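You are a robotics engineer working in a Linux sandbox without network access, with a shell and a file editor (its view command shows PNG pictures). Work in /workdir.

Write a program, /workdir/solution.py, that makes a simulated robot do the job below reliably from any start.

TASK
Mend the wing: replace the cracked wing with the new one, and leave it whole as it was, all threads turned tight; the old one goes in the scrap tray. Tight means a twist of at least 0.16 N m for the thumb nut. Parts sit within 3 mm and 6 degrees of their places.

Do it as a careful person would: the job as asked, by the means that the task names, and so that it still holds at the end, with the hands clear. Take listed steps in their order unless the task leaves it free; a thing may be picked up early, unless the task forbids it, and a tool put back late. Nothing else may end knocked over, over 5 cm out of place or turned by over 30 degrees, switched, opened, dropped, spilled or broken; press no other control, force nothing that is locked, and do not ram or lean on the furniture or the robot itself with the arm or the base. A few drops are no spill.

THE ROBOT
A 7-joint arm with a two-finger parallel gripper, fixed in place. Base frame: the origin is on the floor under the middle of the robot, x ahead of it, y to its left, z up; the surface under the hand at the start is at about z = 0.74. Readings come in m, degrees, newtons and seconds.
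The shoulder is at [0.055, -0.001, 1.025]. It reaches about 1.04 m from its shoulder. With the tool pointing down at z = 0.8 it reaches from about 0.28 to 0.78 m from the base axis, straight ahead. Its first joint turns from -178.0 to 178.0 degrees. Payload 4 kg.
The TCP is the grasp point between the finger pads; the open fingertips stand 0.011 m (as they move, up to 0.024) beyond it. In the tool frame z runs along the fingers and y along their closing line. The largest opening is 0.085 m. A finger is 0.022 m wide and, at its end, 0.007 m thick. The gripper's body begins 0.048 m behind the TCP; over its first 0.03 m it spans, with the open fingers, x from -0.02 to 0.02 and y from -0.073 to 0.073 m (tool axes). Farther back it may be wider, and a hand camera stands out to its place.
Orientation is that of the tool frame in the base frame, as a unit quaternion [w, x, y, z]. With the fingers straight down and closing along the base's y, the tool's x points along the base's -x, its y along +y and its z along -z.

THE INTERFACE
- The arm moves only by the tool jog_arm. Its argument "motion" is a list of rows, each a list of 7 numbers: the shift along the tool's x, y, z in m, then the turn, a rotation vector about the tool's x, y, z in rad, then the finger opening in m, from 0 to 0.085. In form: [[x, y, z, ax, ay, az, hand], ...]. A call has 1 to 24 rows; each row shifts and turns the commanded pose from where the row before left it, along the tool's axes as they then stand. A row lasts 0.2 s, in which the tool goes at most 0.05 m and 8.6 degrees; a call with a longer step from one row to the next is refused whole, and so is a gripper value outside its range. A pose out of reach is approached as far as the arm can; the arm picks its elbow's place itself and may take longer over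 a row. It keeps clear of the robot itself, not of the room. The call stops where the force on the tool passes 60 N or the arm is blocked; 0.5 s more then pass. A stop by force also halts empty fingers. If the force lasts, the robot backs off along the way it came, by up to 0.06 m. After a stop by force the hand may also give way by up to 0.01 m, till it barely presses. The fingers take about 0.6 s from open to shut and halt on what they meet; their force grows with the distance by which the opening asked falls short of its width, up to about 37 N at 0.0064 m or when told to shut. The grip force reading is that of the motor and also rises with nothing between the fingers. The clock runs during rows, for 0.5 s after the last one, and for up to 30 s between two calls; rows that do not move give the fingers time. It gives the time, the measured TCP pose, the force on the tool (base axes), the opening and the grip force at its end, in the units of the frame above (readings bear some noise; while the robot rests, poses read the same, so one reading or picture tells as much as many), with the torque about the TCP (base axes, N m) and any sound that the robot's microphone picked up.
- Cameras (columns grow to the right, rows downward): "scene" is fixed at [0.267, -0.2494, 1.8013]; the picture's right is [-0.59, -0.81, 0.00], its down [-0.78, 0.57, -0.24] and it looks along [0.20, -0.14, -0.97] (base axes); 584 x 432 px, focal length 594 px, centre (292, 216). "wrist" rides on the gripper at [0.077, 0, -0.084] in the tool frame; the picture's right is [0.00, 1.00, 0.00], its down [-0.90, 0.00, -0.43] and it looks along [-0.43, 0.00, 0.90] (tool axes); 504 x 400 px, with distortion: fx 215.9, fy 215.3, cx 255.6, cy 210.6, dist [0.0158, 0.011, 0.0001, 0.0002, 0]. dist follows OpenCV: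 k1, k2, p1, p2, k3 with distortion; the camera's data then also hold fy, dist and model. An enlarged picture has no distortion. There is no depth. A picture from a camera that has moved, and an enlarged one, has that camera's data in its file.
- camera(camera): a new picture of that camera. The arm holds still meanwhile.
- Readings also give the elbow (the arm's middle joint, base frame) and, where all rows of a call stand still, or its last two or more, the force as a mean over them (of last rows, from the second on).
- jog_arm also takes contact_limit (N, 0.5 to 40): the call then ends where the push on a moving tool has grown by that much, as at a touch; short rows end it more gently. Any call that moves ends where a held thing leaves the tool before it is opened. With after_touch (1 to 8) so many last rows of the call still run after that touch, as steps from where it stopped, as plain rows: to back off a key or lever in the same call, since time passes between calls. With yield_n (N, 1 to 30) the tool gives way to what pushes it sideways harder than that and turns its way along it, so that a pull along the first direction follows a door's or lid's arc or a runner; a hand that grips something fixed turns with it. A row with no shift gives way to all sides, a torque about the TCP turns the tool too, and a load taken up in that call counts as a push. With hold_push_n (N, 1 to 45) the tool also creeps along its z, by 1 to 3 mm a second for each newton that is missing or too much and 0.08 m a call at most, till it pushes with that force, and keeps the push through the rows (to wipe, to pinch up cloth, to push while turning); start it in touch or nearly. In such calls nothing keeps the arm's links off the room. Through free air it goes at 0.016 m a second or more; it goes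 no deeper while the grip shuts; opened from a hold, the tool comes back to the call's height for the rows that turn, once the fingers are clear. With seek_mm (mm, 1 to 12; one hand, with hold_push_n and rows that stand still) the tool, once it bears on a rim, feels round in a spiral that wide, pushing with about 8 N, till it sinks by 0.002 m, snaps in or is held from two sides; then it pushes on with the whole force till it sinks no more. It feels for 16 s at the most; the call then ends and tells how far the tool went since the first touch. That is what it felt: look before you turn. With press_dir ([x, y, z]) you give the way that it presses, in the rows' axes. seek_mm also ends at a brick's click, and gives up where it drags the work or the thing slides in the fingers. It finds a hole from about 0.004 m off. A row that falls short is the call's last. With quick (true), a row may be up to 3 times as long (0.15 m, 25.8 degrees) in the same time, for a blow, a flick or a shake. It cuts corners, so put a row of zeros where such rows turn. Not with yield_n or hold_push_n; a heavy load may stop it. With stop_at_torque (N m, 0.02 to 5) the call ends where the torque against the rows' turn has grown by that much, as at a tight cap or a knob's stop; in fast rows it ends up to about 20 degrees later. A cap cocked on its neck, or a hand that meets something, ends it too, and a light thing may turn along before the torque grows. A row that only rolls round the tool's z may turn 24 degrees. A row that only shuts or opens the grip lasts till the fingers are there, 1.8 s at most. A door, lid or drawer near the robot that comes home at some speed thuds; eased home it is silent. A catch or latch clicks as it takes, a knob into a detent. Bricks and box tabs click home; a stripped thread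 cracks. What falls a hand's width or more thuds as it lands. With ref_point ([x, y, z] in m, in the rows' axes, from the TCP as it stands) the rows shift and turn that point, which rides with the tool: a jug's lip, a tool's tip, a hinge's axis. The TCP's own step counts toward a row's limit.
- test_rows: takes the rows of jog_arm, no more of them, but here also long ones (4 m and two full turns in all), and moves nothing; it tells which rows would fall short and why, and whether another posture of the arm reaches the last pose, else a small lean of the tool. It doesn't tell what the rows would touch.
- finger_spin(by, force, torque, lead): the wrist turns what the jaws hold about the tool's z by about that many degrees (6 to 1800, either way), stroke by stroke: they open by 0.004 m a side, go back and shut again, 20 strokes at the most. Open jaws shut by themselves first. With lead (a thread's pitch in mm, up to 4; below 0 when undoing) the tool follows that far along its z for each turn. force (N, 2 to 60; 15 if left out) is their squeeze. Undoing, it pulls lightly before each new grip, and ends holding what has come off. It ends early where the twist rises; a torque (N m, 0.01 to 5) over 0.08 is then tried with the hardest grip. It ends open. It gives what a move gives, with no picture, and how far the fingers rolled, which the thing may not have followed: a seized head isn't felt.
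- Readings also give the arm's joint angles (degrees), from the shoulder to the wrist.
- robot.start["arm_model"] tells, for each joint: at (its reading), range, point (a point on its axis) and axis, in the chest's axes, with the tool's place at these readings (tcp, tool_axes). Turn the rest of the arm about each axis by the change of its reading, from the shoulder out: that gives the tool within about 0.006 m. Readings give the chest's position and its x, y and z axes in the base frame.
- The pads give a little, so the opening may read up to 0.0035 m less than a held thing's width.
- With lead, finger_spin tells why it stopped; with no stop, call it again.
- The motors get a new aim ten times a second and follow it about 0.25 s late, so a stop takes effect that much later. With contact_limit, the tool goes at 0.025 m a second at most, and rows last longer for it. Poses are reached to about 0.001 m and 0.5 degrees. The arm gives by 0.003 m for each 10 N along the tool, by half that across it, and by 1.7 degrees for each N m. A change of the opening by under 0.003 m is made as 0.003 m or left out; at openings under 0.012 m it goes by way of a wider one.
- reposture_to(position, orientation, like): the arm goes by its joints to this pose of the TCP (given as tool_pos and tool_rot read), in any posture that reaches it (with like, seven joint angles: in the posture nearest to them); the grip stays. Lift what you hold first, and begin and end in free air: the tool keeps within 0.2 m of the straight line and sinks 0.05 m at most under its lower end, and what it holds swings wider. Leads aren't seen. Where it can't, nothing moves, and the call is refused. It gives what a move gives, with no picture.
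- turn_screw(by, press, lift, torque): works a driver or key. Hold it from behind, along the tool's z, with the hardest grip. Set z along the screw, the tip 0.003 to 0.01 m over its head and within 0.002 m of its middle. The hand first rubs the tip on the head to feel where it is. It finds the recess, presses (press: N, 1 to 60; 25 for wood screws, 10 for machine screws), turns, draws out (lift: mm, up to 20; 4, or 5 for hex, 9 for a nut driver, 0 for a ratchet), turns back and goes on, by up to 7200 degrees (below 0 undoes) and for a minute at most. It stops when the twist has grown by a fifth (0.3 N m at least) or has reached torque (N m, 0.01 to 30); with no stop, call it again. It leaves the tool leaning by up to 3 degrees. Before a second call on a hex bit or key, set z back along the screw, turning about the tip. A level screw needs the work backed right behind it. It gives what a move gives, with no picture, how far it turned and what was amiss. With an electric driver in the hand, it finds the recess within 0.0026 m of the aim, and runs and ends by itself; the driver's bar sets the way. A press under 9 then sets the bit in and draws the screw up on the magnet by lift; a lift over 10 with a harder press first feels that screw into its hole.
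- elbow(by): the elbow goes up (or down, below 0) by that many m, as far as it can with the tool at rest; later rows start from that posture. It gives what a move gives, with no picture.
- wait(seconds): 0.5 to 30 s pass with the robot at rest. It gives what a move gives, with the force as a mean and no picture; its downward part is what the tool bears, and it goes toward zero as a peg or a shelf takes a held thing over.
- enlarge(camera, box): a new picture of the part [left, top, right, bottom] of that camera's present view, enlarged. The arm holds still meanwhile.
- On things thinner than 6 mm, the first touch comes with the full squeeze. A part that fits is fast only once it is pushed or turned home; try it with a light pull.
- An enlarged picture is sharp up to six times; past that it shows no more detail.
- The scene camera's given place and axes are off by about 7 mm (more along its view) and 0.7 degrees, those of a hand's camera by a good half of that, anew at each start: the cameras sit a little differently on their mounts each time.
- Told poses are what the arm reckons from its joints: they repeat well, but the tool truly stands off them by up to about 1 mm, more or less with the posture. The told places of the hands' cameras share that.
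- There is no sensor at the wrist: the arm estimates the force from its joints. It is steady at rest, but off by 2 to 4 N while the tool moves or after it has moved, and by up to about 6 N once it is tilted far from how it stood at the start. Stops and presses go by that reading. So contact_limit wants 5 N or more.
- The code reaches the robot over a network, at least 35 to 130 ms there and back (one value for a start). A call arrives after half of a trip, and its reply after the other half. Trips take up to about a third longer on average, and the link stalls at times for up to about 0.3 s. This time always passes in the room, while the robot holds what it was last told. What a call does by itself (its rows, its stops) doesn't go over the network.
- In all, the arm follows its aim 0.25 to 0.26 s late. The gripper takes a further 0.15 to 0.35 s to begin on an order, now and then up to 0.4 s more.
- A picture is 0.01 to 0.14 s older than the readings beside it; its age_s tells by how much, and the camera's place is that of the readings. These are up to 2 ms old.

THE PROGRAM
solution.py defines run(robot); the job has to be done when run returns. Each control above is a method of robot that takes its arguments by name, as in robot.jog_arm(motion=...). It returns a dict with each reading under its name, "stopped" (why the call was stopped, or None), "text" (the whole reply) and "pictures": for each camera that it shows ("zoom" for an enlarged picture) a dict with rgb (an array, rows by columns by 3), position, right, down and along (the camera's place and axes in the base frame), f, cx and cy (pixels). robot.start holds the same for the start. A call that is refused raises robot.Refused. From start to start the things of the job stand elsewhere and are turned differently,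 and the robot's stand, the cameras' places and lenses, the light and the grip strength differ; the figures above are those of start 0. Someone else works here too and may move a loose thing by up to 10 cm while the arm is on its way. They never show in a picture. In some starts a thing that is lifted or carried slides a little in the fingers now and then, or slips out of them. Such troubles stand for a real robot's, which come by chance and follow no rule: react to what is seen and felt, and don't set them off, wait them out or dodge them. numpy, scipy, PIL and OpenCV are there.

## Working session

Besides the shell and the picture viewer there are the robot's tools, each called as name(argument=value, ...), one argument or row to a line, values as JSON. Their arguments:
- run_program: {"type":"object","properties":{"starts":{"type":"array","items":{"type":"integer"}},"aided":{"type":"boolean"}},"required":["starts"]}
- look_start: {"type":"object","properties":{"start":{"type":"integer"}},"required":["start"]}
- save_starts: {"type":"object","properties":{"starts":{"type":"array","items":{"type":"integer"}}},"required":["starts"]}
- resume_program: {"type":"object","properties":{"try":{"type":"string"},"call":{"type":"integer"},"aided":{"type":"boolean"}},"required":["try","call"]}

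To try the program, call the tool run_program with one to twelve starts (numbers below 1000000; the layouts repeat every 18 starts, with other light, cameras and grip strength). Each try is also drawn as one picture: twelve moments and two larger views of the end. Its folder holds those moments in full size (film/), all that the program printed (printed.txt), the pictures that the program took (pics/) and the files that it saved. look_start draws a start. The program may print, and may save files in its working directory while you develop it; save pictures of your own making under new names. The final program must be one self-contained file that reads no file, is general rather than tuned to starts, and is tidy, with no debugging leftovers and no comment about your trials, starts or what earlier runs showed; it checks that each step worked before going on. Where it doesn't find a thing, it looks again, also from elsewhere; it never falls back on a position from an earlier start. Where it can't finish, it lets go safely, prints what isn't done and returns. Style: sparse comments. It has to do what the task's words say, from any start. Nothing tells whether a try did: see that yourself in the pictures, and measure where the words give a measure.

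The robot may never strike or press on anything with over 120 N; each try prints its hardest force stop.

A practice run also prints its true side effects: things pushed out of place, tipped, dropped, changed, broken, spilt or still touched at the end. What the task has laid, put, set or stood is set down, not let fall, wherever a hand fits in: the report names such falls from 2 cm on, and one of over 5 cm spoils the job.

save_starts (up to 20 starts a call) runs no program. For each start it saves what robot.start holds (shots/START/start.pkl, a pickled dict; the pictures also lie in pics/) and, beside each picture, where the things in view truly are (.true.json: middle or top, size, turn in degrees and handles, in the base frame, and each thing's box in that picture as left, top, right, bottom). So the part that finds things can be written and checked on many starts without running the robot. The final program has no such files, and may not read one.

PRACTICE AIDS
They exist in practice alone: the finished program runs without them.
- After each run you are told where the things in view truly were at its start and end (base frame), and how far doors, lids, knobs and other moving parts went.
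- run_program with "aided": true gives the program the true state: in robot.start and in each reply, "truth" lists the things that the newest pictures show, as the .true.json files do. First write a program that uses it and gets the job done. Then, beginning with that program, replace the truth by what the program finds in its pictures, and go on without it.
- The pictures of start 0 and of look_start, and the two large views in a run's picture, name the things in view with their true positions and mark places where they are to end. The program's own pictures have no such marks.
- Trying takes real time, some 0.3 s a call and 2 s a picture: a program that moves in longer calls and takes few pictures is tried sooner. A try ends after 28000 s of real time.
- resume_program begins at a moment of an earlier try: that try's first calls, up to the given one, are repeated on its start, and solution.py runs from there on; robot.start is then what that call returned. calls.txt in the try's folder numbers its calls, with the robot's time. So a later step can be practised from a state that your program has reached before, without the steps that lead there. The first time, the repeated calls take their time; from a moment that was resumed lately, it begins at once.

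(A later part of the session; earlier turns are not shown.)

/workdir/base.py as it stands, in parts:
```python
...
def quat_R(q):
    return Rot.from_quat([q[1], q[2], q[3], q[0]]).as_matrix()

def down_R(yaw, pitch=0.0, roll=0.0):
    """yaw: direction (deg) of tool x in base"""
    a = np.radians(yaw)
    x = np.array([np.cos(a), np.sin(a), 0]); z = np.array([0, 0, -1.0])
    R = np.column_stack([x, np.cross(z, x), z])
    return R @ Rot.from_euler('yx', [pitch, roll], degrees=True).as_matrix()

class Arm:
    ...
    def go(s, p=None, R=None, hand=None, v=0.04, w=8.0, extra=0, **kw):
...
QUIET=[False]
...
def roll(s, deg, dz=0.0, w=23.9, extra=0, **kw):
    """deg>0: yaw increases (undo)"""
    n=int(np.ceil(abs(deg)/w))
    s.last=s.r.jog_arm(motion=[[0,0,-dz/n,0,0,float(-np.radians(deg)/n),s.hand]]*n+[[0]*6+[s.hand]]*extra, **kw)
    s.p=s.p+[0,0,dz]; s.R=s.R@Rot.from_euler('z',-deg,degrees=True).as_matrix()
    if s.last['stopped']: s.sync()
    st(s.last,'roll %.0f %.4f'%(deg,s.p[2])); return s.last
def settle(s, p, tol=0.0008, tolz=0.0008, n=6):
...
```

resume_program(
  try="010_start1",
  call=138,
  aided=true,
)

```text
start 1: the program ran to its end; ended at 353 s after 73 calls; force stops 0; side effects: none; picture: runs/011_start1/film.png
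truly, at the start (base frame, m): new wing middle [0.653, 0.319, 0.759], turned 160.0 degrees; wing clamp middle [0.675, 0.05, 0.82], turned -90.0 degrees; thumb nut middle [0.675, 0.082, 0.823], turned -90.0 degrees; thumb nut middle [0.675, 0.018, 0.823], turned -90.0 degrees; cracked wing middle [0.676, 0.05, 0.829], turned -90.0 degrees; scrap top [0.715, -0.188, 0.744], turned -86.0 degrees
truly, at the end (base frame, m): new wing middle [0.653, 0.319, 0.759], turned 160.0 degrees; wing clamp middle [0.675, 0.05, 0.82], turned -90.0 degrees; thumb nut middle [0.675, 0.082, 0.823], turned -62.0 degrees; thumb nut middle [0.675, 0.018, 0.823], turned -90.0 degrees; cracked wing middle [0.676, 0.05, 0.829], turned -90.0 degrees; scrap top [0.715, -0.188, 0.744], turned -86.0 degrees; wing leaflet middle [0.947, 0.158, 0.873], turned -91.0 degrees; scrap tray middle [0.715, -0.188, 0.758], turned -86.0 degrees
75, 0.05, 0.82], -90.0, 0), ([0.675, 0.082, 0.823], -61.0, 0)]
roll -7 0.8426 334.2 [0.6752, 0.0825, 0.8422] y55.5 F [1.3, -0.5, 1.0] Mz 0.3 0.024 37.4  
        [([0.675, 0.05, 0.82], -90.0, 0), ([0.675, 0.082, 0.823], -61.0, 0)]
 335.8 [0.6752, 0.0825, 0.8422] y55.1 F [2.0, 1.8, 1.4] Mz 0.28 0.024 38.3  
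go 337.0 [0.6749, 0.082, 0.843] y55.1 F [-0.8, 0.8, 2.5] Mz 0.24 0.0308 0.1  
roll 70 0.8426 338.8 [0.6748, 0.0818, 0.8432] y125.1 F [-1.8, 0.2, 2.1] Mz -0.11 0.0308 0.1  
go 340.0 [0.6749, 0.0818, 0.843] y125.1 F [-0.6, 1.5, 2.0] Mz -0.08 0.0236 30.3  
roll -7 0.8428 340.8 [0.6747, 0.0821, 0.843] y118.5 F [0.2, 1.1, 1.0] Mz 0.09 0.024 30.6  
        [([0.675, 0.05, 0.82], -90.0, 0), ([0.675, 0.082, 0.823], -61.0, 0)]
roll -7 0.8428 341.6 [0.6749, 0.0817, 0.8429] y111.1 F [0.2, 1.1, 0.9] Mz 0.19 0.0236 30.4  
        [([0.675, 0.05, 0.82], -90.0, 0), ([0.675, 0.082, 0.823], -61.0, 0)]
roll -7 0.8428 342.9 [0.6749, 0.0818, 0.8429] y104.1 F [1.2, 2.0, 0.4] Mz 0.26 0.0232 36.4  
        [([0.675, 0.05, 0.82], -90.0, 0), ([0.675, 0.082, 0.823], -61.0, 0)]
roll -7 0.8428 343.7 [0.6748, 0.0822, 0.8429] y97.5 F [0.1, -0.4, 3.5] Mz 0.36 0.0236 37.0  
        [([0.675, 0.05, 0.82], -90.0, 0), ([0.675, 0.082, 0.823], -61.0, 0)]
roll -7 0.8428 344.4 [0.6748, 0.082, 0.8428] y90.6 F [0.6, 0.6, 0.9] Mz 0.28 0.024 38.4  
        [([0.675, 0.05, 0.82], -90.0, 0), ([0.675, 0.082, 0.823], -62.0, 0)]
roll -7 0.8428 345.3 [0.6748, 0.0818, 0.8427] y83.2 F [1.3, 0.4, 0.9] Mz 0.22 0.024 37.8  
        [([0.675, 0.05, 0.82], -90.0, 0), ([0.675, 0.082, 0.823], -62.0, 0)]
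roll -7 0.8428 346.4 [0.6748, 0.0818, 0.8427] y76.2 F [-0.1, -1.0, 0.4] Mz 0.29 0.0232 36.2  
        [([0.675, 0.05, 0.82], -90.0, 0), ([0.675, 0.082, 0.823], -62.0, 0)]
roll -7 0.8428 347.1 [0.6748, 0.082, 0.8427] y69.5 F [-0.3, -0.4, 0.7] Mz 0.72 0.0236 37.1  
        [([0.675, 0.05, 0.82], -90.0, 0), ([0.675, 0.082, 0.823], -62.0, 0)]
roll -7 0.8428 347.9 [0.6748, 0.082, 0.8426] y62.3 F [0.1, -1.1, 2.4] Mz 0.36 0.024 38.2  
        [([0.675, 0.05, 0.82], -90.0, 0), ([0.675, 0.082, 0.823], -62.0, 0)]
roll -7 0.8428 348.7 [0.6749, 0.082, 0.8426] y55.3 F [0.9, 0.8, 0.7] Mz 0.29 0.024 37.8  
        [([0.675, 0.05, 0.82], -90.0, 0), ([0.675, 0.082, 0.823], -62.0, 0)]
 350.3 [0.6749, 0.082, 0.8426] y55.1 F [0.5, 1.3, 0.8] Mz 0.2 0.024 37.8  
go 351.5 [0.6749, 0.0821, 0.8426] y55.0 F [0.0, 1.1, 2.0] Mz 0.09 0.0308 0.0  
roll 70 0.8428 353.3 [0.6746, 0.0818, 0.8428] y125.0 F [-0.1, -0.2, -1.1] Mz 0.05 0.0308 0.1
```

```bash
cd /workdir; d=$(ls -d runs/*|tail -1); cut -c1-230 $d/printed.txt | sed 's/\[(\[0.675, 0.05, 0.82\], -90.0, 0), //' ; tail -42 $d/calls.txt | head -8
```

```text
roll 59 0.8420 267.9 [0.6749, 0.0817, 0.8422] y125.1 F [1.0, 0.0, 0.0] Mz 0.09 0.0316 0.1  
roll -70 0.8421 270.6 [0.6749, 0.0819, 0.8419] y54.8 F [-0.6, -2.1, 1.5] Mz 0.01 0.024 30.5  
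        ([0.675, 0.082, 0.825], 26.0, 0)]
roll -70 0.8420 276.4 [0.675, 0.0821, 0.8418] y54.8 F [-0.5, -1.3, 2.0] Mz 0.03 0.0236 37.1  
        ([0.675, 0.082, 0.824], -45.0, 0)]
roll -70 0.8421 281.8 [0.6748, 0.0819, 0.8419] y54.8 F [0.0, -1.1, 2.2] Mz 0.07 0.0232 36.8  
        ([0.675, 0.082, 0.824], -114.0, 0)]
roll -70 0.8427 289.1 [0.6753, 0.0823, 0.8429] y55.0 F [2.5, 0.5, 0.7] Mz 0.15 0.024 37.0  
        ([0.675, 0.082, 0.824], 177.0, 0)]
roll -70 0.8428 294.5 [0.6753, 0.0822, 0.8424] y54.8 F [1.3, -1.7, 1.1] Mz 0.18 0.0236 37.7  
        ([0.675, 0.082, 0.824], 106.0, 0)]
roll -70 0.8425 300.6 [0.6748, 0.0818, 0.8428] y54.8 F [1.4, -0.8, 0.6] Mz -0.03 0.0236 37.8  
        ([0.675, 0.082, 0.824], 37.0, 0)]
roll -70 0.8425 306.6 [0.6749, 0.0819, 0.843] y55.0 F [2.0, 0.2, 5.0] Mz 0.27 0.024 36.9  
        ([0.675, 0.082, 0.823], -33.0, 0)]
go 311.4 [0.6748, 0.0821, 0.8427] y125.2 F [2.0, -0.3, 1.6] Mz -0.11 0.0236 37.5  
roll -7 0.8426 312.3 [0.6749, 0.0821, 0.8427] y118.4 F [-0.3, -1.7, 0.8] Mz 0.2 0.0236 37.0  
        ([0.675, 0.082, 0.823], -40.0, 0)]
roll -7 0.8426 313.1 [0.6749, 0.0821, 0.8427] y111.3 F [0.9, 0.1, 1.3] Mz 0.31 0.0236 37.6  
        ([0.675, 0.082, 0.823], -47.0, 0)]
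roll -7 0.8426 313.8 [0.6749, 0.0821, 0.8426] y104.5 F [1.7, -0.7, 2.1] Mz 0.38 0.0236 37.2  
        ([0.675, 0.082, 0.823], -53.0, 0)]
roll -7 0.8426 314.6 [0.6748, 0.0824, 0.8426] y97.2 F [1.1, 0.7, 0.5] Mz 0.44 0.024 37.5  
        ([0.675, 0.082, 0.823], -54.0, 0)]
roll -7 0.8426 315.4 [0.6748, 0.0823, 0.8426] y90.2 F [3.0, 0.6, -0.2] Mz 0.4 0.0236 37.6  
        ([0.675, 0.082, 0.823], -54.0, 0)]
roll -7 0.8426 316.2 [0.6748, 0.082, 0.8425] y83.4 F [0.4, 0.0, 1.3] Mz 0.29 0.0232 36.7  
        ([0.675, 0.082, 0.823], -54.0, 0)]
roll -7 0.8426 317.0 [0.6748, 0.0819, 0.8425] y76.6 F [1.9, -0.3, 2.0] Mz 0.45 0.0236 36.4  
        ([0.675, 0.082, 0.823], -55.0, 0)]
roll -7 0.8426 317.8 [0.6748, 0.082, 0.8425] y69.6 F [0.9, 0.1, 1.7] Mz 0.38 0.0236 37.0  
        ([0.675, 0.082, 0.823], -59.0, 0)]
roll -7 0.8426 318.6 [0.6749, 0.0822, 0.8424] y62.7 F [0.6, 0.7, 0.6] Mz 0.33 0.024 37.1  
        ([0.675, 0.082, 0.823], -60.0, 0)]
roll -7 0.8426 319.4 [0.6749, 0.082, 0.8424] y55.2 F [0.7, -0.6, 2.0] Mz 0.21 0.024 37.7  
        ([0.675, 0.082, 0.823], -60.0, 0)]
 321.0 [0.6749, 0.082, 0.8424] y55.0 F [0.5, -0.7, 1.7] Mz 0.0 0.024 38.3  
go 322.5 [0.6749, 0.082, 0.8424] y55.0 F [0.0, -1.0, 1.8] Mz 0.08 0.0308 0.0  
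roll 70 0.8426 324.3 [0.6745, 0.0824, 0.8426] y125.0 F [0.3, 0.2, 1.1] Mz 0.16 0.0308 0.1  
go 325.4 [0.6745, 0.0824, 0.8425] y125.0 F [0.1, -0.2, 1.4] Mz 0.21 0.024 31.0  
roll -7 0.8426 326.2 [0.6744, 0.0826, 0.8424] y118.3 F [1.0, 0.2, 2.8] Mz 0.3 0.024 30.6  
        ([0.675, 0.082, 0.823], -60.0, 0)]
roll -7 0.8426 327.8 [0.6746, 0.0824, 0.8424] y110.9 F [-0.5, 0.0, 1.0] Mz 0.0 0.0236 36.9  
        ([0.675, 0.082, 0.823], -60.0, 0)]
roll -7 0.8426 328.6 [0.6746, 0.0829, 0.8423] y104.3 F [0.7, -0.8, 1.1] Mz 0.23 0.0232 36.3  
        ([0.675, 0.082, 0.823], -60.0, 0)]
roll -7 0.8426 329.4 [0.6748, 0.0821, 0.8423] y97.7 F [-0.6, 1.0, 0.4] Mz 0.1 0.0236 37.2  
        ([0.675, 0.082, 0.823], -60.0, 0)]
roll -7 0.8426 330.2 [0.6748, 0.0819, 0.8423] y90.4 F [0.2, -0.8, 2.5] Mz 0.05 0.024 37.7  
        ([0.675, 0.082, 0.823], -60.0, 0)]
roll -7 0.8426 331.0 [0.6748, 0.0821, 0.8422] y83.2 F [-0.1, 1.3, 1.7] Mz 0.11 0.0236 38.1  
        ([0.675, 0.082, 0.823], -60.0, 0)]
roll -7 0.8426 331.8 [0.6749, 0.0824, 0.8422] y76.4 F [-0.2, -0.1, 0.9] Mz 0.17 0.0232 36.5  
        ([0.675, 0.082, 0.823], -60.0, 0)]
roll -7 0.8426 332.6 [0.675, 0.0825, 0.8422] y69.6 F [2.1, -0.1, 1.2] Mz 0.39 0.0236 36.8  
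        ([0.675, 0.082, 0.823], -61.0, 0)]
roll -7 0.8426 333.4 [0.6748, 0.0814, 0.8423] y62.7 F [0.2, -0.8, 2.4] Mz 0.29 0.024 37.7  
        ([0.675, 0.082, 0.823], -61.0, 0)]
roll -7 0.8426 334.2 [0.6752, 0.0825, 0.8422] y55.5 F [1.3, -0.5, 1.0] Mz 0.3 0.024 37.4  
        ([0.675, 0.082, 0.823], -61.0, 0)]
 335.8 [0.6752, 0.0825, 0.8422] y55.1 F [2.0, 1.8, 1.4] Mz 0.28 0.024 38.3  
go 337.0 [0.6749, 0.082, 0.843] y55.1 F [-0.8, 0.8, 2.5] Mz 0.24 0.0308 0.1  
roll 70 0.8426 338.8 [0.6748, 0.0818, 0.8432] y125.1 F [-1.8, 0.2, 2.1] Mz -0.11 0.0308 0.1  
go 340.0 [0.6749, 0.0818, 0.843] y125.1 F [-0.6, 1.5, 2.0] Mz -0.08 0.0236 30.3  
roll -7 0.8428 340.8 [0.6747, 0.0821, 0.843] y118.5 F [0.2, 1.1, 1.0] Mz 0.09 0.024 30.6  
        ([0.675, 0.082, 0.823], -61.0, 0)]
roll -7 0.8428 341.6 [0.6749, 0.0817, 0.8429] y111.1 F [0.2, 1.1, 0.9] Mz 0.19 0.0236 30.4  
        ([0.675, 0.082, 0.823], -61.0, 0)]
roll -7 0.8428 342.9 [0.6749, 0.0818, 0.8429] y104.1 F [1.2, 2.0, 0.4] Mz 0.26 0.0232 36.4  
        ([0.675, 0.082, 0.823], -61.0, 0)]
roll -7 0.8428 343.7 [0.6748, 0.0822, 0.8429] y97.5 F [0.1, -0.4, 3.5] Mz 0.36 0.0236 37.0  
        ([0.675, 0.082, 0.823], -61.0, 0)]
roll -7 0.8428 344.4 [0.6748, 0.082, 0.8428] y90.6 F [0.6, 0.6, 0.9] Mz 0.28 0.024 38.4  
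        ([0.675, 0.082, 0.823], -62.0, 0)]
roll -7 0.8428 345.3 [0.6748, 0.0818, 0.8427] y83.2 F [1.3, 0.4, 0.9] Mz 0.22 0.024 37.8  
        ([0.675, 0.082, 0.823], -62.0, 0)]
roll -7 0.8428 346.4 [0.6748, 0.0818, 0.8427] y76.2 F [-0.1, -1.0, 0.4] Mz 0.29 0.0232 36.2  
        ([0.675, 0.082, 0.823], -62.0, 0)]
roll -7 0.8428 347.1 [0.6748, 0.082, 0.8427] y69.5 F [-0.3, -0.4, 0.7] Mz 0.72 0.0236 37.1  
        ([0.675, 0.082, 0.823], -62.0, 0)]
roll -7 0.8428 347.9 [0.6748, 0.082, 0.8426] y62.3 F [0.1, -1.1, 2.4] Mz 0.36 0.024 38.2  
        ([0.675, 0.082, 0.823], -62.0, 0)]
roll -7 0.8428 348.7 [0.6749, 0.082, 0.8426] y55.3 F [0.9, 0.8, 0.7] Mz 0.29 0.024 37.8  
        ([0.675, 0.082, 0.823], -62.0, 0)]
 350.3 [0.6749, 0.082, 0.8426] y55.1 F [0.5, 1.3, 0.8] Mz 0.2 0.024 37.8  
go 351.5 [0.6749, 0.0821, 0.8426] y55.0 F [0.0, 1.1, 2.0] Mz 0.09 0.0308 0.0  
roll 70 0.8428 353.3 [0.6746, 0.0818, 0.8428] y125.0 F [-0.1, -0.2, -1.1] Mz 0.05 0.0308 0.1  
170 311.4 s jog_arm
171 312.3 s jog_arm
172 313.1 s jog_arm
173 313.8 s jog_arm
174 314.6 s jog_arm
175 315.4 s jog_arm
176 316.2 s jog_arm
177 317.0 s jog_arm
```

```bash
cd /workdir; cat base.py > solution.py; cat >> solution.py <<'EOF'
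def ny(r): return [t['yaw'] for t in r['truth'] if t['name']=='thumb nut'][0]
def run(robot):
    a = Arm(robot); a.hand=0.0
    robot.camera(camera='wrist')
    QUIET[0]=True
    r=roll(a,8)
    for T in [0.15,0.2,0.25,0.3]*5+[0.35,0.4]*3+[0.5,0.6,0.8]*2:
        m0=r['moment'][2]; y0=ny(r); R0=quat_R(r['tool_rot'])
        r=roll(a,-48,w=2,stop_at_torque=T)
        print(T,'from',y0,m0,'to',ny(r),r['moment'][2],'rolled %.1f'%np.degrees(Rot.from_matrix(R0.T@quat_R(r['tool_rot'])).magnitude()),bool(r['stopped']),r['width'],r['grasp_force'],r.get('sound',''))
        r=roll(a,-25-ny(r)+0.01)
        yaw=np.degrees(np.arctan2(a.R[1,0],a.R[0,0]))
        if yaw<115:
            a.go(hand=0.031); roll(a,130-yaw); settle(a,[0.6749,0.0819,0.8425]); r=a.go(hand=0.0)
EOF
```

```text
(no output)
```

resume_program(
  try="011_start1",
  call=170,
  aided=true,
)

```text
start 1: the program ran to its end; ended at 481 s after 79 calls; force stops 0; side effects: wg nut is still touched; picture: runs/012_start1/film.png
truly, at the start (base frame, m): new wing middle [0.653, 0.319, 0.759], turned 160.0 degrees; wing clamp middle [0.675, 0.05, 0.82], turned -90.0 degrees; thumb nut middle [0.675, 0.082, 0.823], turned -90.0 degrees; thumb nut middle [0.675, 0.018, 0.823], turned -90.0 degrees; cracked wing middle [0.676, 0.05, 0.829], turned -90.0 degrees; scrap top [0.715, -0.188, 0.744], turned -86.0 degrees
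truly, at the end (base frame, m): new wing middle [0.653, 0.319, 0.759], turned 160.0 degrees; wing clamp middle [0.675, 0.05, 0.82], turned -90.0 degrees; thumb nut middle [0.675, 0.082, 0.823], turned -27.0 degrees; thumb nut middle [0.675, 0.018, 0.823], turned -90.0 degrees; cracked wing middle [0.676, 0.05, 0.829], turned -90.0 degrees; scrap top [0.715, -0.188, 0.744], turned -86.0 degrees; wing leaflet middle [0.947, 0.158, 0.873], turned -91.0 degrees; scrap tray middle [0.715, -0.188, 0.758], turned -86.0 degrees
0.15 from -29.0 0.04 to -40.0 0.07 rolled 11.2 True 0.0236 36.7 
0.2 from -27.0 0.16 to -59.0 0.29 rolled 47.4 False 0.024 37.7 
0.25 from -45.0 -0.11 to -44.0 0.06 rolled 2.0 True 0.0232 36.8 
0.3 from -25.0 -0.07 to -45.0 -0.15 rolled 20.0 True 0.0232 36.4 
0.15 from -25.0 0.15 to -30.0 0.07 rolled 4.8 True 0.0232 36.2 
0.2 from -25.0 0.13 to -33.0 0.08 rolled 8.2 True 0.0232 36.3 
0.25 from -25.0 0.22 to -58.0 0.08 rolled 36.8 True 0.0236 36.9 
0.3 from -30.0 0.03 to -41.0 0.11 rolled 11.9 True 0.0232 35.9 
0.15 from -25.0 0.12 to -27.0 0.06 rolled 2.2 True 0.0232 36.7 
0.2 from -25.0 0.05 to -43.0 -0.01 rolled 18.0 True 0.0232 36.2 
0.25 from -24.0 -0.02 to -35.0 0.1 rolled 10.6 True 0.0232 36.0 
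0.3 from -25.0 -0.24 to -34.0 -0.01 rolled 9.4 True 0.0232 36.2 
0.15 from -25.0 0.06 to -38.0 0.0 rolled 13.4 True 0.0232 36.6 
0.2 from -25.0 0.02 to -30.0 0.14 rolled 4.8 True 0.0232 36.3 
0.25 from -25.0 0.05 to -33.0 0.23 rolled 8.2 True 0.0232 36.6 
0.3 from -25.0 0.02 to -32.0 0.17 rolled 7.8 True 0.0232 36.6 
0.15 from -25.0 0.0 to -27.0 0.12 rolled 1.7 True 0.0232 36.6 
0.2 from -25.0 0.15 to -51.0 -0.15 rolled 26.3 True 0.0232 36.8 
0.25 from -26.0 0.18 to -47.0 0.19 rolled 22.9 True 0.0232 36.7 
0.3 from -26.0 0.06 to -42.0 -0.01 rolled 16.4 True 0.0232 36.5 
0.35 from -25.0 0.28 to -59.0 0.24 rolled 47.3 False 0.024 37.9 
0.4 from -42.0 -0.16 to -51.0 0.06 rolled 12.4 True 0.0232 36.4 
0.35 from -27.0 -0.04 to -42.0 0.11 rolled 16.3 True 0.0232 35.8 
0.4 from -25.0 0.03 to -42.0 0.17 rolled 17.0 True 0.0232 37.2 
0.35 from -25.0 0.24 to -59.0 0.06 rolled 47.8 False 0.024 38.1 
0.4 from -42.0 -0.21 to -45.0 -0.03 rolled 7.0 True 0.0232 35.7 
0.5 from -26.0 0.1 to -51.0 0.18 rolled 27.0 True 0.0232 36.7 
0.6 from -27.0 -0.06 to -59.0 0.38 rolled 47.5 False 0.024 38.0 
0.8 from -43.0 0.0 to -59.0 0.09 rolled 47.7 False 0.0232 36.6 
0.5 from -27.0 0.2 to -52.0 0.37 rolled 47.6 False 0.0232 37.8 
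0.6 from -27.0 0.21 to -53.0 0.25 rolled 48.0 False 0.0232 37.6 
0.8 from -25.0 0.14 to -51.0 0.4 rolled 47.4 False 0.0232 37.9
```

```bash
cd /workdir; d=$(ls -d runs/*|tail -1); cut -c1-230 $d/printed.txt | head -5
```

```text
0.15 from -29.0 0.04 to -40.0 0.07 rolled 11.2 True 0.0236 36.7 
0.2 from -27.0 0.16 to -59.0 0.29 rolled 47.4 False 0.024 37.7 
0.25 from -45.0 -0.11 to -44.0 0.06 rolled 2.0 True 0.0232 36.8 
0.3 from -25.0 -0.07 to -45.0 -0.15 rolled 20.0 True 0.0232 36.4 
0.15 from -25.0 0.15 to -30.0 0.07 rolled 4.8 True 0.0232 36.2 
```

```bash
cd /workdir; cat base.py > solution.py; cat >> solution.py <<'EOF'
def ny(r): print('    ',[(t['yaw'],t['centre'][2]) for t in r['truth'] if t['name']=='thumb nut'])
def run(robot):
    a = Arm(robot)
    T=[t for t in robot.start['truth'] if t['name']=='thumb nut']; n=np.array(T[1]['centre']); n[2]=0.8425; Y=T[1]['yaw']+180
    a.go(n+[0,0,0.06], down_R(Y+35), hand=0.031)
    robot.camera(camera='wrist')
    a.go(n,v=0.01); settle(a,n)
    for k in range(2):
        a.go(hand=0.0)
        for i in range(4): ny(roll(a,-17,w=6))
        a.go(hand=0.031)
        a.go(hand=0.0)
        ny(roll(a,68))
        a.go(hand=0.031)
        for h in (0.021,0.0195,0.018):
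            a.go(hand=h)
            ny(roll(a,-68,w=8))
            a.go(hand=0.031)
            roll(a,68)
EOF
```

```text
(no output)
```

run_program(
  starts=[1,3,12,14],
  aided=true,
)

```text
start 1: the program ran to its end; ended at 68 s after 45 calls; force stops 0; side effects: none; picture: runs/013_start1/film.png
truly, at the start (base frame, m): new wing middle [0.653, 0.319, 0.759], turned 160.0 degrees; wing clamp middle [0.675, 0.05, 0.82], turned -90.0 degrees; thumb nut middle [0.675, 0.082, 0.823], turned -90.0 degrees; thumb nut middle [0.675, 0.018, 0.823], turned -90.0 degrees; cracked wing middle [0.676, 0.05, 0.829], turned -90.0 degrees; scrap top [0.715, -0.188, 0.744], turned -86.0 degrees
truly, at the end (base frame, m): new wing middle [0.653, 0.319, 0.759], turned 160.0 degrees; wing clamp middle [0.675, 0.05, 0.82], turned -90.0 degrees; thumb nut middle [0.675, 0.082, 0.823], turned -90.0 degrees; thumb nut middle [0.675, 0.018, 0.823], turned -105.0 degrees; cracked wing middle [0.676, 0.05, 0.829], turned -90.0 degrees; scrap tray middle [0.715, -0.188, 0.758], turned -86.0 degrees; wing leaflet middle [0.947, 0.158, 0.873], turned -91.0 degrees
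.6753, 0.0176, 0.843] y124.8 F [-0.6, -0.8, 3.3] Mz 0.04 0.0232 18.4  
roll -68 0.8426 34.0 [0.6743, 0.0173, 0.8426] y57.1 F [-1.1, -1.3, 1.5] Mz 0.21 0.0236 18.9  
     [(-90.0, 0.823), (-104.0, 0.823)]
go 35.2 [0.675, 0.0183, 0.8426] y56.8 F [-0.8, -0.7, 0.6] Mz 0.09 0.0308 0.0  
roll 68 0.8426 36.9 [0.6749, 0.0171, 0.8426] y125.2 F [1.1, -0.4, -0.4] Mz 0.13 0.0308 0.0  
go 38.3 [0.6749, 0.018, 0.8424] y125.0 F [0.4, -0.2, 0.1] Mz 0.16 0.0236 37.6  
roll -17 0.8426 39.5 [0.6748, 0.0182, 0.8423] y108.6 F [0.0, 0.0, 1.4] Mz 0.53 0.0236 37.5  
     [(-90.0, 0.823), (-113.0, 0.823)]
roll -17 0.8426 40.7 [0.6749, 0.0181, 0.8422] y91.0 F [0.9, -0.4, 1.2] Mz 0.24 0.024 37.4  
     [(-90.0, 0.823), (-119.0, 0.823)]
roll -17 0.8426 41.9 [0.6749, 0.0182, 0.8422] y74.2 F [0.3, -0.4, 1.1] Mz 0.27 0.0232 37.4  
     [(-90.0, 0.823), (-119.0, 0.823)]
roll -17 0.8426 43.0 [0.6749, 0.0182, 0.842] y57.1 F [0.1, 0.6, 1.9] Mz 0.33 0.024 37.5  
     [(-90.0, 0.823), (-119.0, 0.823)]
go 44.2 [0.6749, 0.0182, 0.8421] y57.1 F [-0.1, 0.6, 1.7] Mz 0.17 0.0308 0.1  
go 45.4 [0.6748, 0.0182, 0.8421] y57.0 F [0.3, 0.1, 2.2] Mz 0.04 0.024 37.9  
roll 68 0.8426 47.2 [0.6749, 0.0179, 0.8422] y124.8 F [-1.6, -1.0, 2.8] Mz 0.32 0.0232 37.3  
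     [(-90.0, 0.823), (-73.0, 0.823)]
go 48.2 [0.6749, 0.018, 0.8423] y124.8 F [-2.3, -1.3, 2.8] Mz 0.27 0.0312 0.1  
go 49.2 [0.6749, 0.018, 0.8423] y124.8 F [-2.4, -1.4, 2.7] Mz 0.28 0.0232 6.5  
roll -68 0.8426 51.6 [0.675, 0.0181, 0.8419] y56.8 F [-0.6, -0.1, 1.9] Mz 0.09 0.024 10.5  
     [(-90.0, 0.823), (-89.0, 0.823)]
go 52.8 [0.6749, 0.0181, 0.8419] y56.7 F [-0.7, 0.0, 1.4] Mz 0.02 0.0312 0.0  
roll 68 0.8426 54.6 [0.6749, 0.0179, 0.842] y124.6 F [-0.3, -1.9, 1.9] Mz 0.32 0.0312 0.1  
go 55.8 [0.6749, 0.0181, 0.8421] y125.0 F [-1.0, -0.8, 1.0] Mz 0.35 0.024 14.4  
roll -68 0.8426 58.2 [0.675, 0.0182, 0.8421] y57.0 F [2.6, -0.2, 0.0] Mz 0.2 0.0236 14.7  
     [(-90.0, 0.823), (-100.0, 0.823)]
go 59.2 [0.675, 0.0182, 0.8423] y57.0 F [1.4, -0.3, -0.1] Mz 0.12 0.0312 0.0  
roll 68 0.8426 61.0 [0.6747, 0.0181, 0.8424] y125.0 F [-1.0, -1.5, 0.7] Mz 0.19 0.0312 0.1  
go 62.1 [0.6747, 0.0183, 0.8423] y125.0 F [-0.9, -1.2, 0.6] Mz 0.23 0.0232 18.0  
roll -68 0.8426 64.6 [0.6742, 0.0172, 0.8419] y57.0 F [-0.7, -0.5, -0.1] Mz 0.47 0.0236 19.1  
     [(-90.0, 0.823), (-105.0, 0.823)]
go 65.8 [0.6746, 0.0178, 0.8425] y56.9 F [0.3, -0.3, 0.4] Mz 0.21 0.0308 0.0  
roll 68 0.8426 67.6 [0.6748, 0.0179, 0.8425] y124.8 F [-0.6, 1.2, 0.5] Mz 0.31 0.0308 0.0

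start 3: the program ran to its end; ended at 77 s after 46 calls; force stops 0; side effects: none; picture: runs/013_start3/film.png
truly, at the start (base frame, m): new wing middle [0.512, 0.32, 0.759], turned 116.0 degrees; wing clamp middle [0.575, 0.05, 0.82], turned -90.0 degrees; thumb nut middle [0.575, 0.082, 0.823], turned -90.0 degrees; thumb nut middle [0.575, 0.018, 0.823], turned -90.0 degrees; cracked wing middle [0.576, 0.05, 0.829], turned -90.0 degrees; scrap top [0.436, -0.182, 0.744], turned -109.0 degrees
truly, at the end (base frame, m): new wing middle [0.512, 0.32, 0.759], turned 116.0 degrees; wing clamp middle [0.575, 0.05, 0.82], turned -90.0 degrees; thumb nut middle [0.575, 0.082, 0.823], turned -90.0 degrees; thumb nut middle [0.575, 0.018, 0.823], turned -107.0 degrees; cracked wing middle [0.576, 0.05, 0.829], turned -90.0 degrees; scrap top [0.436, -0.182, 0.744], turned -109.0 degrees; wing leaflet middle [0.775, -0.004, 0.873], turned -93.0 degrees; scrap tray middle [0.436, -0.182, 0.758], turned -109.0 degrees
5.9 [0.5749, 0.018, 0.8413] y124.9 F [2.5, -1.7, 1.4] Mz 0.03 0.0232 17.4  
roll -68 0.8423 38.2 [0.5745, 0.0174, 0.8407] y56.9 F [0.2, -1.1, -0.9] Mz 0.24 0.0232 16.9  
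     [(-90.0, 0.823), (-105.0, 0.823)]
go 39.7 [0.5748, 0.0177, 0.8418] y56.9 F [1.2, -0.4, -0.5] Mz 0.09 0.0316 0.0  
roll 68 0.8423 41.4 [0.5746, 0.0174, 0.8407] y125.1 F [4.3, -0.9, 1.0] Mz 0.02 0.0316 0.0  
go 42.5 [0.575, 0.0177, 0.842] y125.0 F [4.9, -1.4, 1.8] Mz -0.02 0.0236 30.1  
roll -17 0.8423 43.7 [0.575, 0.0178, 0.8416] y108.6 F [2.1, -2.9, 1.0] Mz 0.38 0.0232 29.1  
     [(-90.0, 0.823), (-113.0, 0.823)]
roll -17 0.8423 45.0 [0.5749, 0.0182, 0.8404] y91.1 F [3.4, 0.5, 0.6] Mz 0.1 0.024 30.1  
     [(-90.0, 0.823), (-118.0, 0.823)]
roll -17 0.8423 46.9 [0.5748, 0.0174, 0.8404] y74.2 F [2.5, -0.2, -2.6] Mz 0.32 0.0232 29.4  
     [(-90.0, 0.823), (-118.0, 0.823)]
roll -17 0.8423 48.0 [0.5749, 0.0178, 0.8404] y57.2 F [4.6, 0.5, -3.7] Mz 0.16 0.0236 29.9  
     [(-90.0, 0.823), (-118.0, 0.823)]
go 50.2 [0.5749, 0.0177, 0.8413] y56.7 F [3.3, -0.7, -1.9] Mz 0.03 0.0316 0.1  
go 51.4 [0.5749, 0.0177, 0.8412] y56.7 F [3.2, -0.6, -1.3] Mz 0.08 0.0236 29.9  
roll 68 0.8423 53.1 [0.5752, 0.0174, 0.8407] y124.9 F [2.6, -2.1, 1.7] Mz 0.17 0.0232 30.0  
     [(-90.0, 0.823), (-73.0, 0.823)]
go 54.2 [0.5745, 0.018, 0.842] y124.9 F [0.3, -2.8, 2.0] Mz 0.06 0.0312 0.0  
go 55.1 [0.5748, 0.0182, 0.8419] y124.9 F [1.3, -2.6, 2.0] Mz 0.01 0.0232 5.6  
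roll -68 0.8423 58.2 [0.5746, 0.0178, 0.8409] y56.9 F [1.3, -1.4, 1.3] Mz 0.07 0.024 8.9  
     [(-90.0, 0.823), (-89.0, 0.823)]
go 60.1 [0.5748, 0.0177, 0.8415] y57.0 F [1.4, 0.4, 1.1] Mz 0.04 0.0312 0.0  
roll 68 0.8423 62.0 [0.575, 0.0177, 0.8416] y124.9 F [0.4, 0.2, 1.9] Mz 0.11 0.0312 0.0  
go 63.1 [0.575, 0.0178, 0.8417] y124.9 F [0.1, -0.6, 2.4] Mz 0.14 0.024 14.6  
roll -68 0.8423 65.4 [0.5742, 0.0166, 0.8407] y56.8 F [-1.5, -1.0, 0.2] Mz 0.25 0.0236 12.9  
     [(-90.0, 0.823), (-102.0, 0.823)]
go 66.9 [0.5745, 0.0174, 0.8415] y56.8 F [0.4, -0.4, 1.1] Mz -0.1 0.0308 0.0  
roll 68 0.8423 68.7 [0.5749, 0.0173, 0.8417] y124.8 F [1.2, -1.5, 2.0] Mz -0.07 0.0308 0.0  
go 69.8 [0.5748, 0.0178, 0.8415] y124.8 F [0.4, 0.1, 1.6] Mz 0.04 0.0232 17.3  
roll -68 0.8423 72.9 [0.5747, 0.0174, 0.8405] y57.1 F [0.0, -3.3, -0.7] Mz 0.08 0.0232 17.1  
     [(-90.0, 0.823), (-107.0, 0.823)]
go 74.8 [0.5747, 0.0173, 0.8414] y56.6 F [0.4, -0.5, 1.9] Mz 0.13 0.0312 0.1  
roll 68 0.8423 76.7 [0.575, 0.0179, 0.8421] y124.9 F [1.3, 0.2, 1.5] Mz 0.14 0.0312 0.0

start 12: the program ran to its end; ended at 70 s after 45 calls; force stops 0; side effects: none; picture: runs/013_start12/film.png
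truly, at the start (base frame, m): new wing middle [0.513, 0.423, 0.759], turned 171.0 degrees; wing clamp middle [0.575, 0.2, 0.82], turned -90.0 degrees; thumb nut middle [0.575, 0.232, 0.823], turned -90.0 degrees; thumb nut middle [0.575, 0.168, 0.823], turned -90.0 degrees; cracked wing middle [0.576, 0.2, 0.829], turned -90.0 degrees; scrap top [0.53, -0.061, 0.744], turned -109.0 degrees; scrap tray middle [0.53, -0.061, 0.758], turned -109.0 degrees
truly, at the end (base frame, m): new wing middle [0.513, 0.423, 0.759], turned 171.0 degrees; wing clamp middle [0.575, 0.2, 0.82], turned -90.0 degrees; thumb nut middle [0.575, 0.232, 0.823], turned -90.0 degrees; thumb nut middle [0.575, 0.168, 0.823], turned -105.0 degrees; cracked wing middle [0.576, 0.2, 0.829], turned -90.0 degrees; scrap top [0.53, -0.061, 0.744], turned -109.0 degrees; wing leaflet middle [0.821, 0.213, 0.873], turned -98.0 degrees; scrap tray middle [0.53, -0.061, 0.758], turned -109.0 degrees
8422] y125.0 F [-0.4, -0.5, -0.4] Mz 0.04 0.023 18.4  
roll -68 0.8427 33.6 [0.5749, 0.1682, 0.8413] y57.2 F [-1.8, 1.1, -0.5] Mz 0.21 0.0238 18.2  
     [(-90.0, 0.823), (-104.0, 0.823)]
go 34.8 [0.5748, 0.1674, 0.8424] y57.1 F [-0.7, -0.9, -0.4] Mz 0.02 0.0317 0.0  
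roll 68 0.8427 36.7 [0.5753, 0.1676, 0.8423] y124.9 F [-0.3, -1.0, -0.4] Mz -0.01 0.0317 0.0  
go 37.9 [0.5751, 0.1675, 0.842] y124.8 F [0.1, -1.0, -0.7] Mz -0.03 0.0238 36.4  
roll -17 0.8427 39.1 [0.575, 0.1674, 0.8419] y108.4 F [0.5, 0.2, -0.9] Mz 0.35 0.0238 36.6  
     [(-90.0, 0.823), (-113.0, 0.823)]
roll -17 0.8427 40.2 [0.5748, 0.1676, 0.8416] y91.0 F [0.4, -0.5, -0.8] Mz 0.33 0.0241 37.1  
     [(-90.0, 0.823), (-117.0, 0.823)]
roll -17 0.8427 42.2 [0.5748, 0.1682, 0.8405] y74.1 F [1.8, 2.6, -1.7] Mz 0.32 0.023 36.5  
     [(-90.0, 0.823), (-118.0, 0.823)]
roll -17 0.8427 43.4 [0.5741, 0.1671, 0.8402] y57.0 F [-1.1, -0.6, -4.8] Mz 0.25 0.0238 36.7  
     [(-90.0, 0.823), (-119.0, 0.823)]
go 45.7 [0.5743, 0.1671, 0.8392] y57.0 F [0.7, 0.2, -0.4] Mz 0.13 0.0317 0.0  
go 47.1 [0.5742, 0.1671, 0.8401] y57.0 F [-0.8, 0.5, 1.5] Mz 0.04 0.0238 36.6  
roll 68 0.8427 48.8 [0.5753, 0.1674, 0.8404] y125.1 F [0.3, -0.3, -4.9] Mz 0.07 0.023 36.8  
     [(-90.0, 0.823), (-72.0, 0.823)]
go 50.5 [0.5754, 0.1675, 0.8412] y125.0 F [-0.7, -0.6, -0.7] Mz -0.01 0.0313 0.1  
go 51.7 [0.5754, 0.1677, 0.8417] y124.8 F [-0.6, -0.5, 0.7] Mz -0.01 0.023 6.5  
roll -68 0.8427 54.1 [0.5742, 0.1669, 0.841] y56.7 F [-1.6, -0.8, -0.1] Mz -0.04 0.0238 7.6  
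     [(-90.0, 0.823), (-87.0, 0.823)]
go 55.3 [0.5754, 0.1676, 0.8423] y56.7 F [-0.4, 0.1, 0.3] Mz -0.03 0.0313 0.0  
roll 68 0.8427 57.0 [0.5748, 0.1673, 0.842] y124.8 F [0.8, -0.5, 0.5] Mz 0.06 0.0313 0.1  
go 58.2 [0.5753, 0.1674, 0.8421] y124.7 F [1.6, 0.0, 0.3] Mz 0.07 0.0241 14.6  
roll -68 0.8427 60.6 [0.5747, 0.1677, 0.8408] y57.1 F [-2.4, -1.2, -0.5] Mz 0.13 0.0238 12.6  
     [(-90.0, 0.823), (-99.0, 0.823)]
go 61.8 [0.5749, 0.1677, 0.8421] y56.6 F [0.4, -0.6, -0.2] Mz 0.02 0.031 0.1  
roll 68 0.8427 63.5 [0.5748, 0.1674, 0.8421] y125.2 F [1.5, -0.3, -0.9] Mz 0.06 0.031 0.1  
go 64.7 [0.5751, 0.1677, 0.8419] y124.6 F [1.2, -0.3, -0.5] Mz -0.02 0.023 18.1  
roll -68 0.8427 67.1 [0.5748, 0.168, 0.8405] y56.9 F [-1.8, 0.4, -1.6] Mz 0.19 0.023 17.8  
     [(-90.0, 0.823), (-105.0, 0.823)]
go 68.3 [0.5751, 0.168, 0.8419] y56.9 F [1.2, -0.9, -1.2] Mz 0.07 0.0317 0.1  
roll 68 0.8427 70.0 [0.5749, 0.167, 0.8418] y124.9 F [0.3, -0.3, -0.3] Mz 0.1 0.0317 0.1

start 14: the program ran to its end; ended at 77 s after 45 calls; force stops 0; side effects: none; picture: runs/013_start14/film.png
truly, at the start (base frame, m): new wing middle [0.392, 0.292, 0.759], turned -46.0 degrees; wing clamp middle [0.575, 0.1, 0.82], turned -90.0 degrees; thumb nut middle [0.575, 0.132, 0.823], turned -90.0 degrees; thumb nut middle [0.575, 0.068, 0.823], turned -90.0 degrees; cracked wing middle [0.576, 0.1, 0.829], turned -90.0 degrees; scrap top [0.489, -0.185, 0.744], turned -80.0 degrees
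truly, at the end (base frame, m): new wing middle [0.392, 0.292, 0.759], turned -46.0 degrees; wing clamp middle [0.575, 0.1, 0.82], turned -90.0 degrees; thumb nut middle [0.575, 0.132, 0.823], turned -90.0 degrees; thumb nut middle [0.575, 0.068, 0.823], turned -107.0 degrees; cracked wing middle [0.576, 0.1, 0.829], turned -90.0 degrees; scrap top [0.489, -0.185, 0.744], turned -80.0 degrees; wing leaflet middle [0.792, 0.073, 0.873], turned -106.0 degrees; scrap tray middle [0.489, -0.185, 0.758], turned -80.0 degrees
 0.842] y125.0 F [-1.0, -1.7, 0.7] Mz -0.17 0.0232 20.4  
roll -68 0.8425 38.4 [0.5753, 0.0677, 0.8416] y57.1 F [-0.7, 1.3, 1.7] Mz -0.04 0.0232 20.2  
     [(-90.0, 0.823), (-106.0, 0.823)]
go 40.3 [0.5754, 0.0677, 0.8423] y57.1 F [-1.8, 0.5, 1.1] Mz -0.01 0.0313 0.1  
roll 68 0.8425 42.1 [0.575, 0.0682, 0.8421] y125.2 F [-1.1, 1.2, 0.0] Mz -0.05 0.0313 0.0  
go 43.3 [0.5749, 0.0684, 0.8423] y125.1 F [-1.0, 1.0, -0.3] Mz -0.02 0.0236 35.1  
roll -17 0.8425 44.5 [0.5751, 0.0684, 0.8416] y108.3 F [-1.1, 1.0, 0.5] Mz 0.17 0.0232 34.5  
     [(-90.0, 0.823), (-113.0, 0.823)]
roll -17 0.8425 45.6 [0.5751, 0.069, 0.8413] y91.3 F [0.2, 2.9, 0.2] Mz 0.01 0.0239 34.6  
     [(-90.0, 0.823), (-117.0, 0.823)]
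roll -17 0.8425 47.6 [0.5752, 0.068, 0.8413] y74.0 F [-0.2, 2.7, -2.3] Mz 0.08 0.0232 34.7  
     [(-90.0, 0.823), (-117.0, 0.823)]
roll -17 0.8425 48.8 [0.5752, 0.068, 0.8412] y56.9 F [-1.5, -0.1, -2.2] Mz 0.02 0.0236 34.3  
     [(-90.0, 0.823), (-118.0, 0.823)]
go 51.0 [0.575, 0.0681, 0.8421] y56.9 F [-2.0, 0.4, 0.4] Mz -0.01 0.0316 0.1  
go 52.2 [0.575, 0.0681, 0.8421] y56.8 F [-2.1, -0.1, 0.7] Mz 0.03 0.0236 34.5  
roll 68 0.8425 54.0 [0.5752, 0.0677, 0.8416] y124.8 F [-0.5, -0.1, 1.4] Mz -0.12 0.0232 34.8  
     [(-90.0, 0.823), (-73.0, 0.823)]
go 55.2 [0.575, 0.0684, 0.8423] y124.9 F [0.0, -0.3, 1.6] Mz -0.14 0.0313 0.1  
go 56.5 [0.5749, 0.0684, 0.8422] y124.9 F [0.2, -0.2, 1.7] Mz -0.16 0.0232 9.9  
roll -68 0.8425 59.7 [0.5751, 0.0682, 0.8418] y56.8 F [0.1, 0.7, 0.2] Mz -0.09 0.0239 10.8  
     [(-90.0, 0.823), (-94.0, 0.823)]
go 61.9 [0.5752, 0.0681, 0.8425] y56.8 F [-1.4, 0.2, 0.3] Mz -0.09 0.0313 0.1  
roll 68 0.8425 63.7 [0.5749, 0.068, 0.8423] y125.0 F [-1.5, 1.3, 1.1] Mz -0.14 0.0313 0.0  
go 64.6 [0.5752, 0.0677, 0.8421] y125.0 F [-1.4, 0.5, 1.9] Mz -0.11 0.0236 16.7  
roll -68 0.8425 67.0 [0.5762, 0.0691, 0.8413] y56.8 F [2.8, 1.7, 0.9] Mz 0.06 0.0236 16.2  
     [(-90.0, 0.823), (-102.0, 0.823)]
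go 68.2 [0.5753, 0.0682, 0.8426] y56.7 F [0.7, 0.3, 0.3] Mz -0.06 0.0307 0.1  
roll 68 0.8425 70.0 [0.5749, 0.0681, 0.8424] y125.1 F [-1.8, -0.5, 1.5] Mz -0.09 0.0307 0.0  
go 71.7 [0.5748, 0.068, 0.8423] y125.0 F [-1.6, 0.2, 1.4] Mz -0.06 0.0232 19.9  
roll -68 0.8425 74.2 [0.5754, 0.0683, 0.8415] y57.2 F [-0.1, 2.1, 1.4] Mz 0.19 0.0232 20.0  
     [(-90.0, 0.823), (-107.0, 0.823)]
go 75.7 [0.5757, 0.0683, 0.8425] y56.6 F [-0.9, 1.8, 1.0] Mz 0.04 0.0313 0.0  
roll 68 0.8425 77.4 [0.5753, 0.068, 0.8417] y124.9 F [-0.7, 0.7, 0.8] Mz -0.05 0.0313 0.1
```

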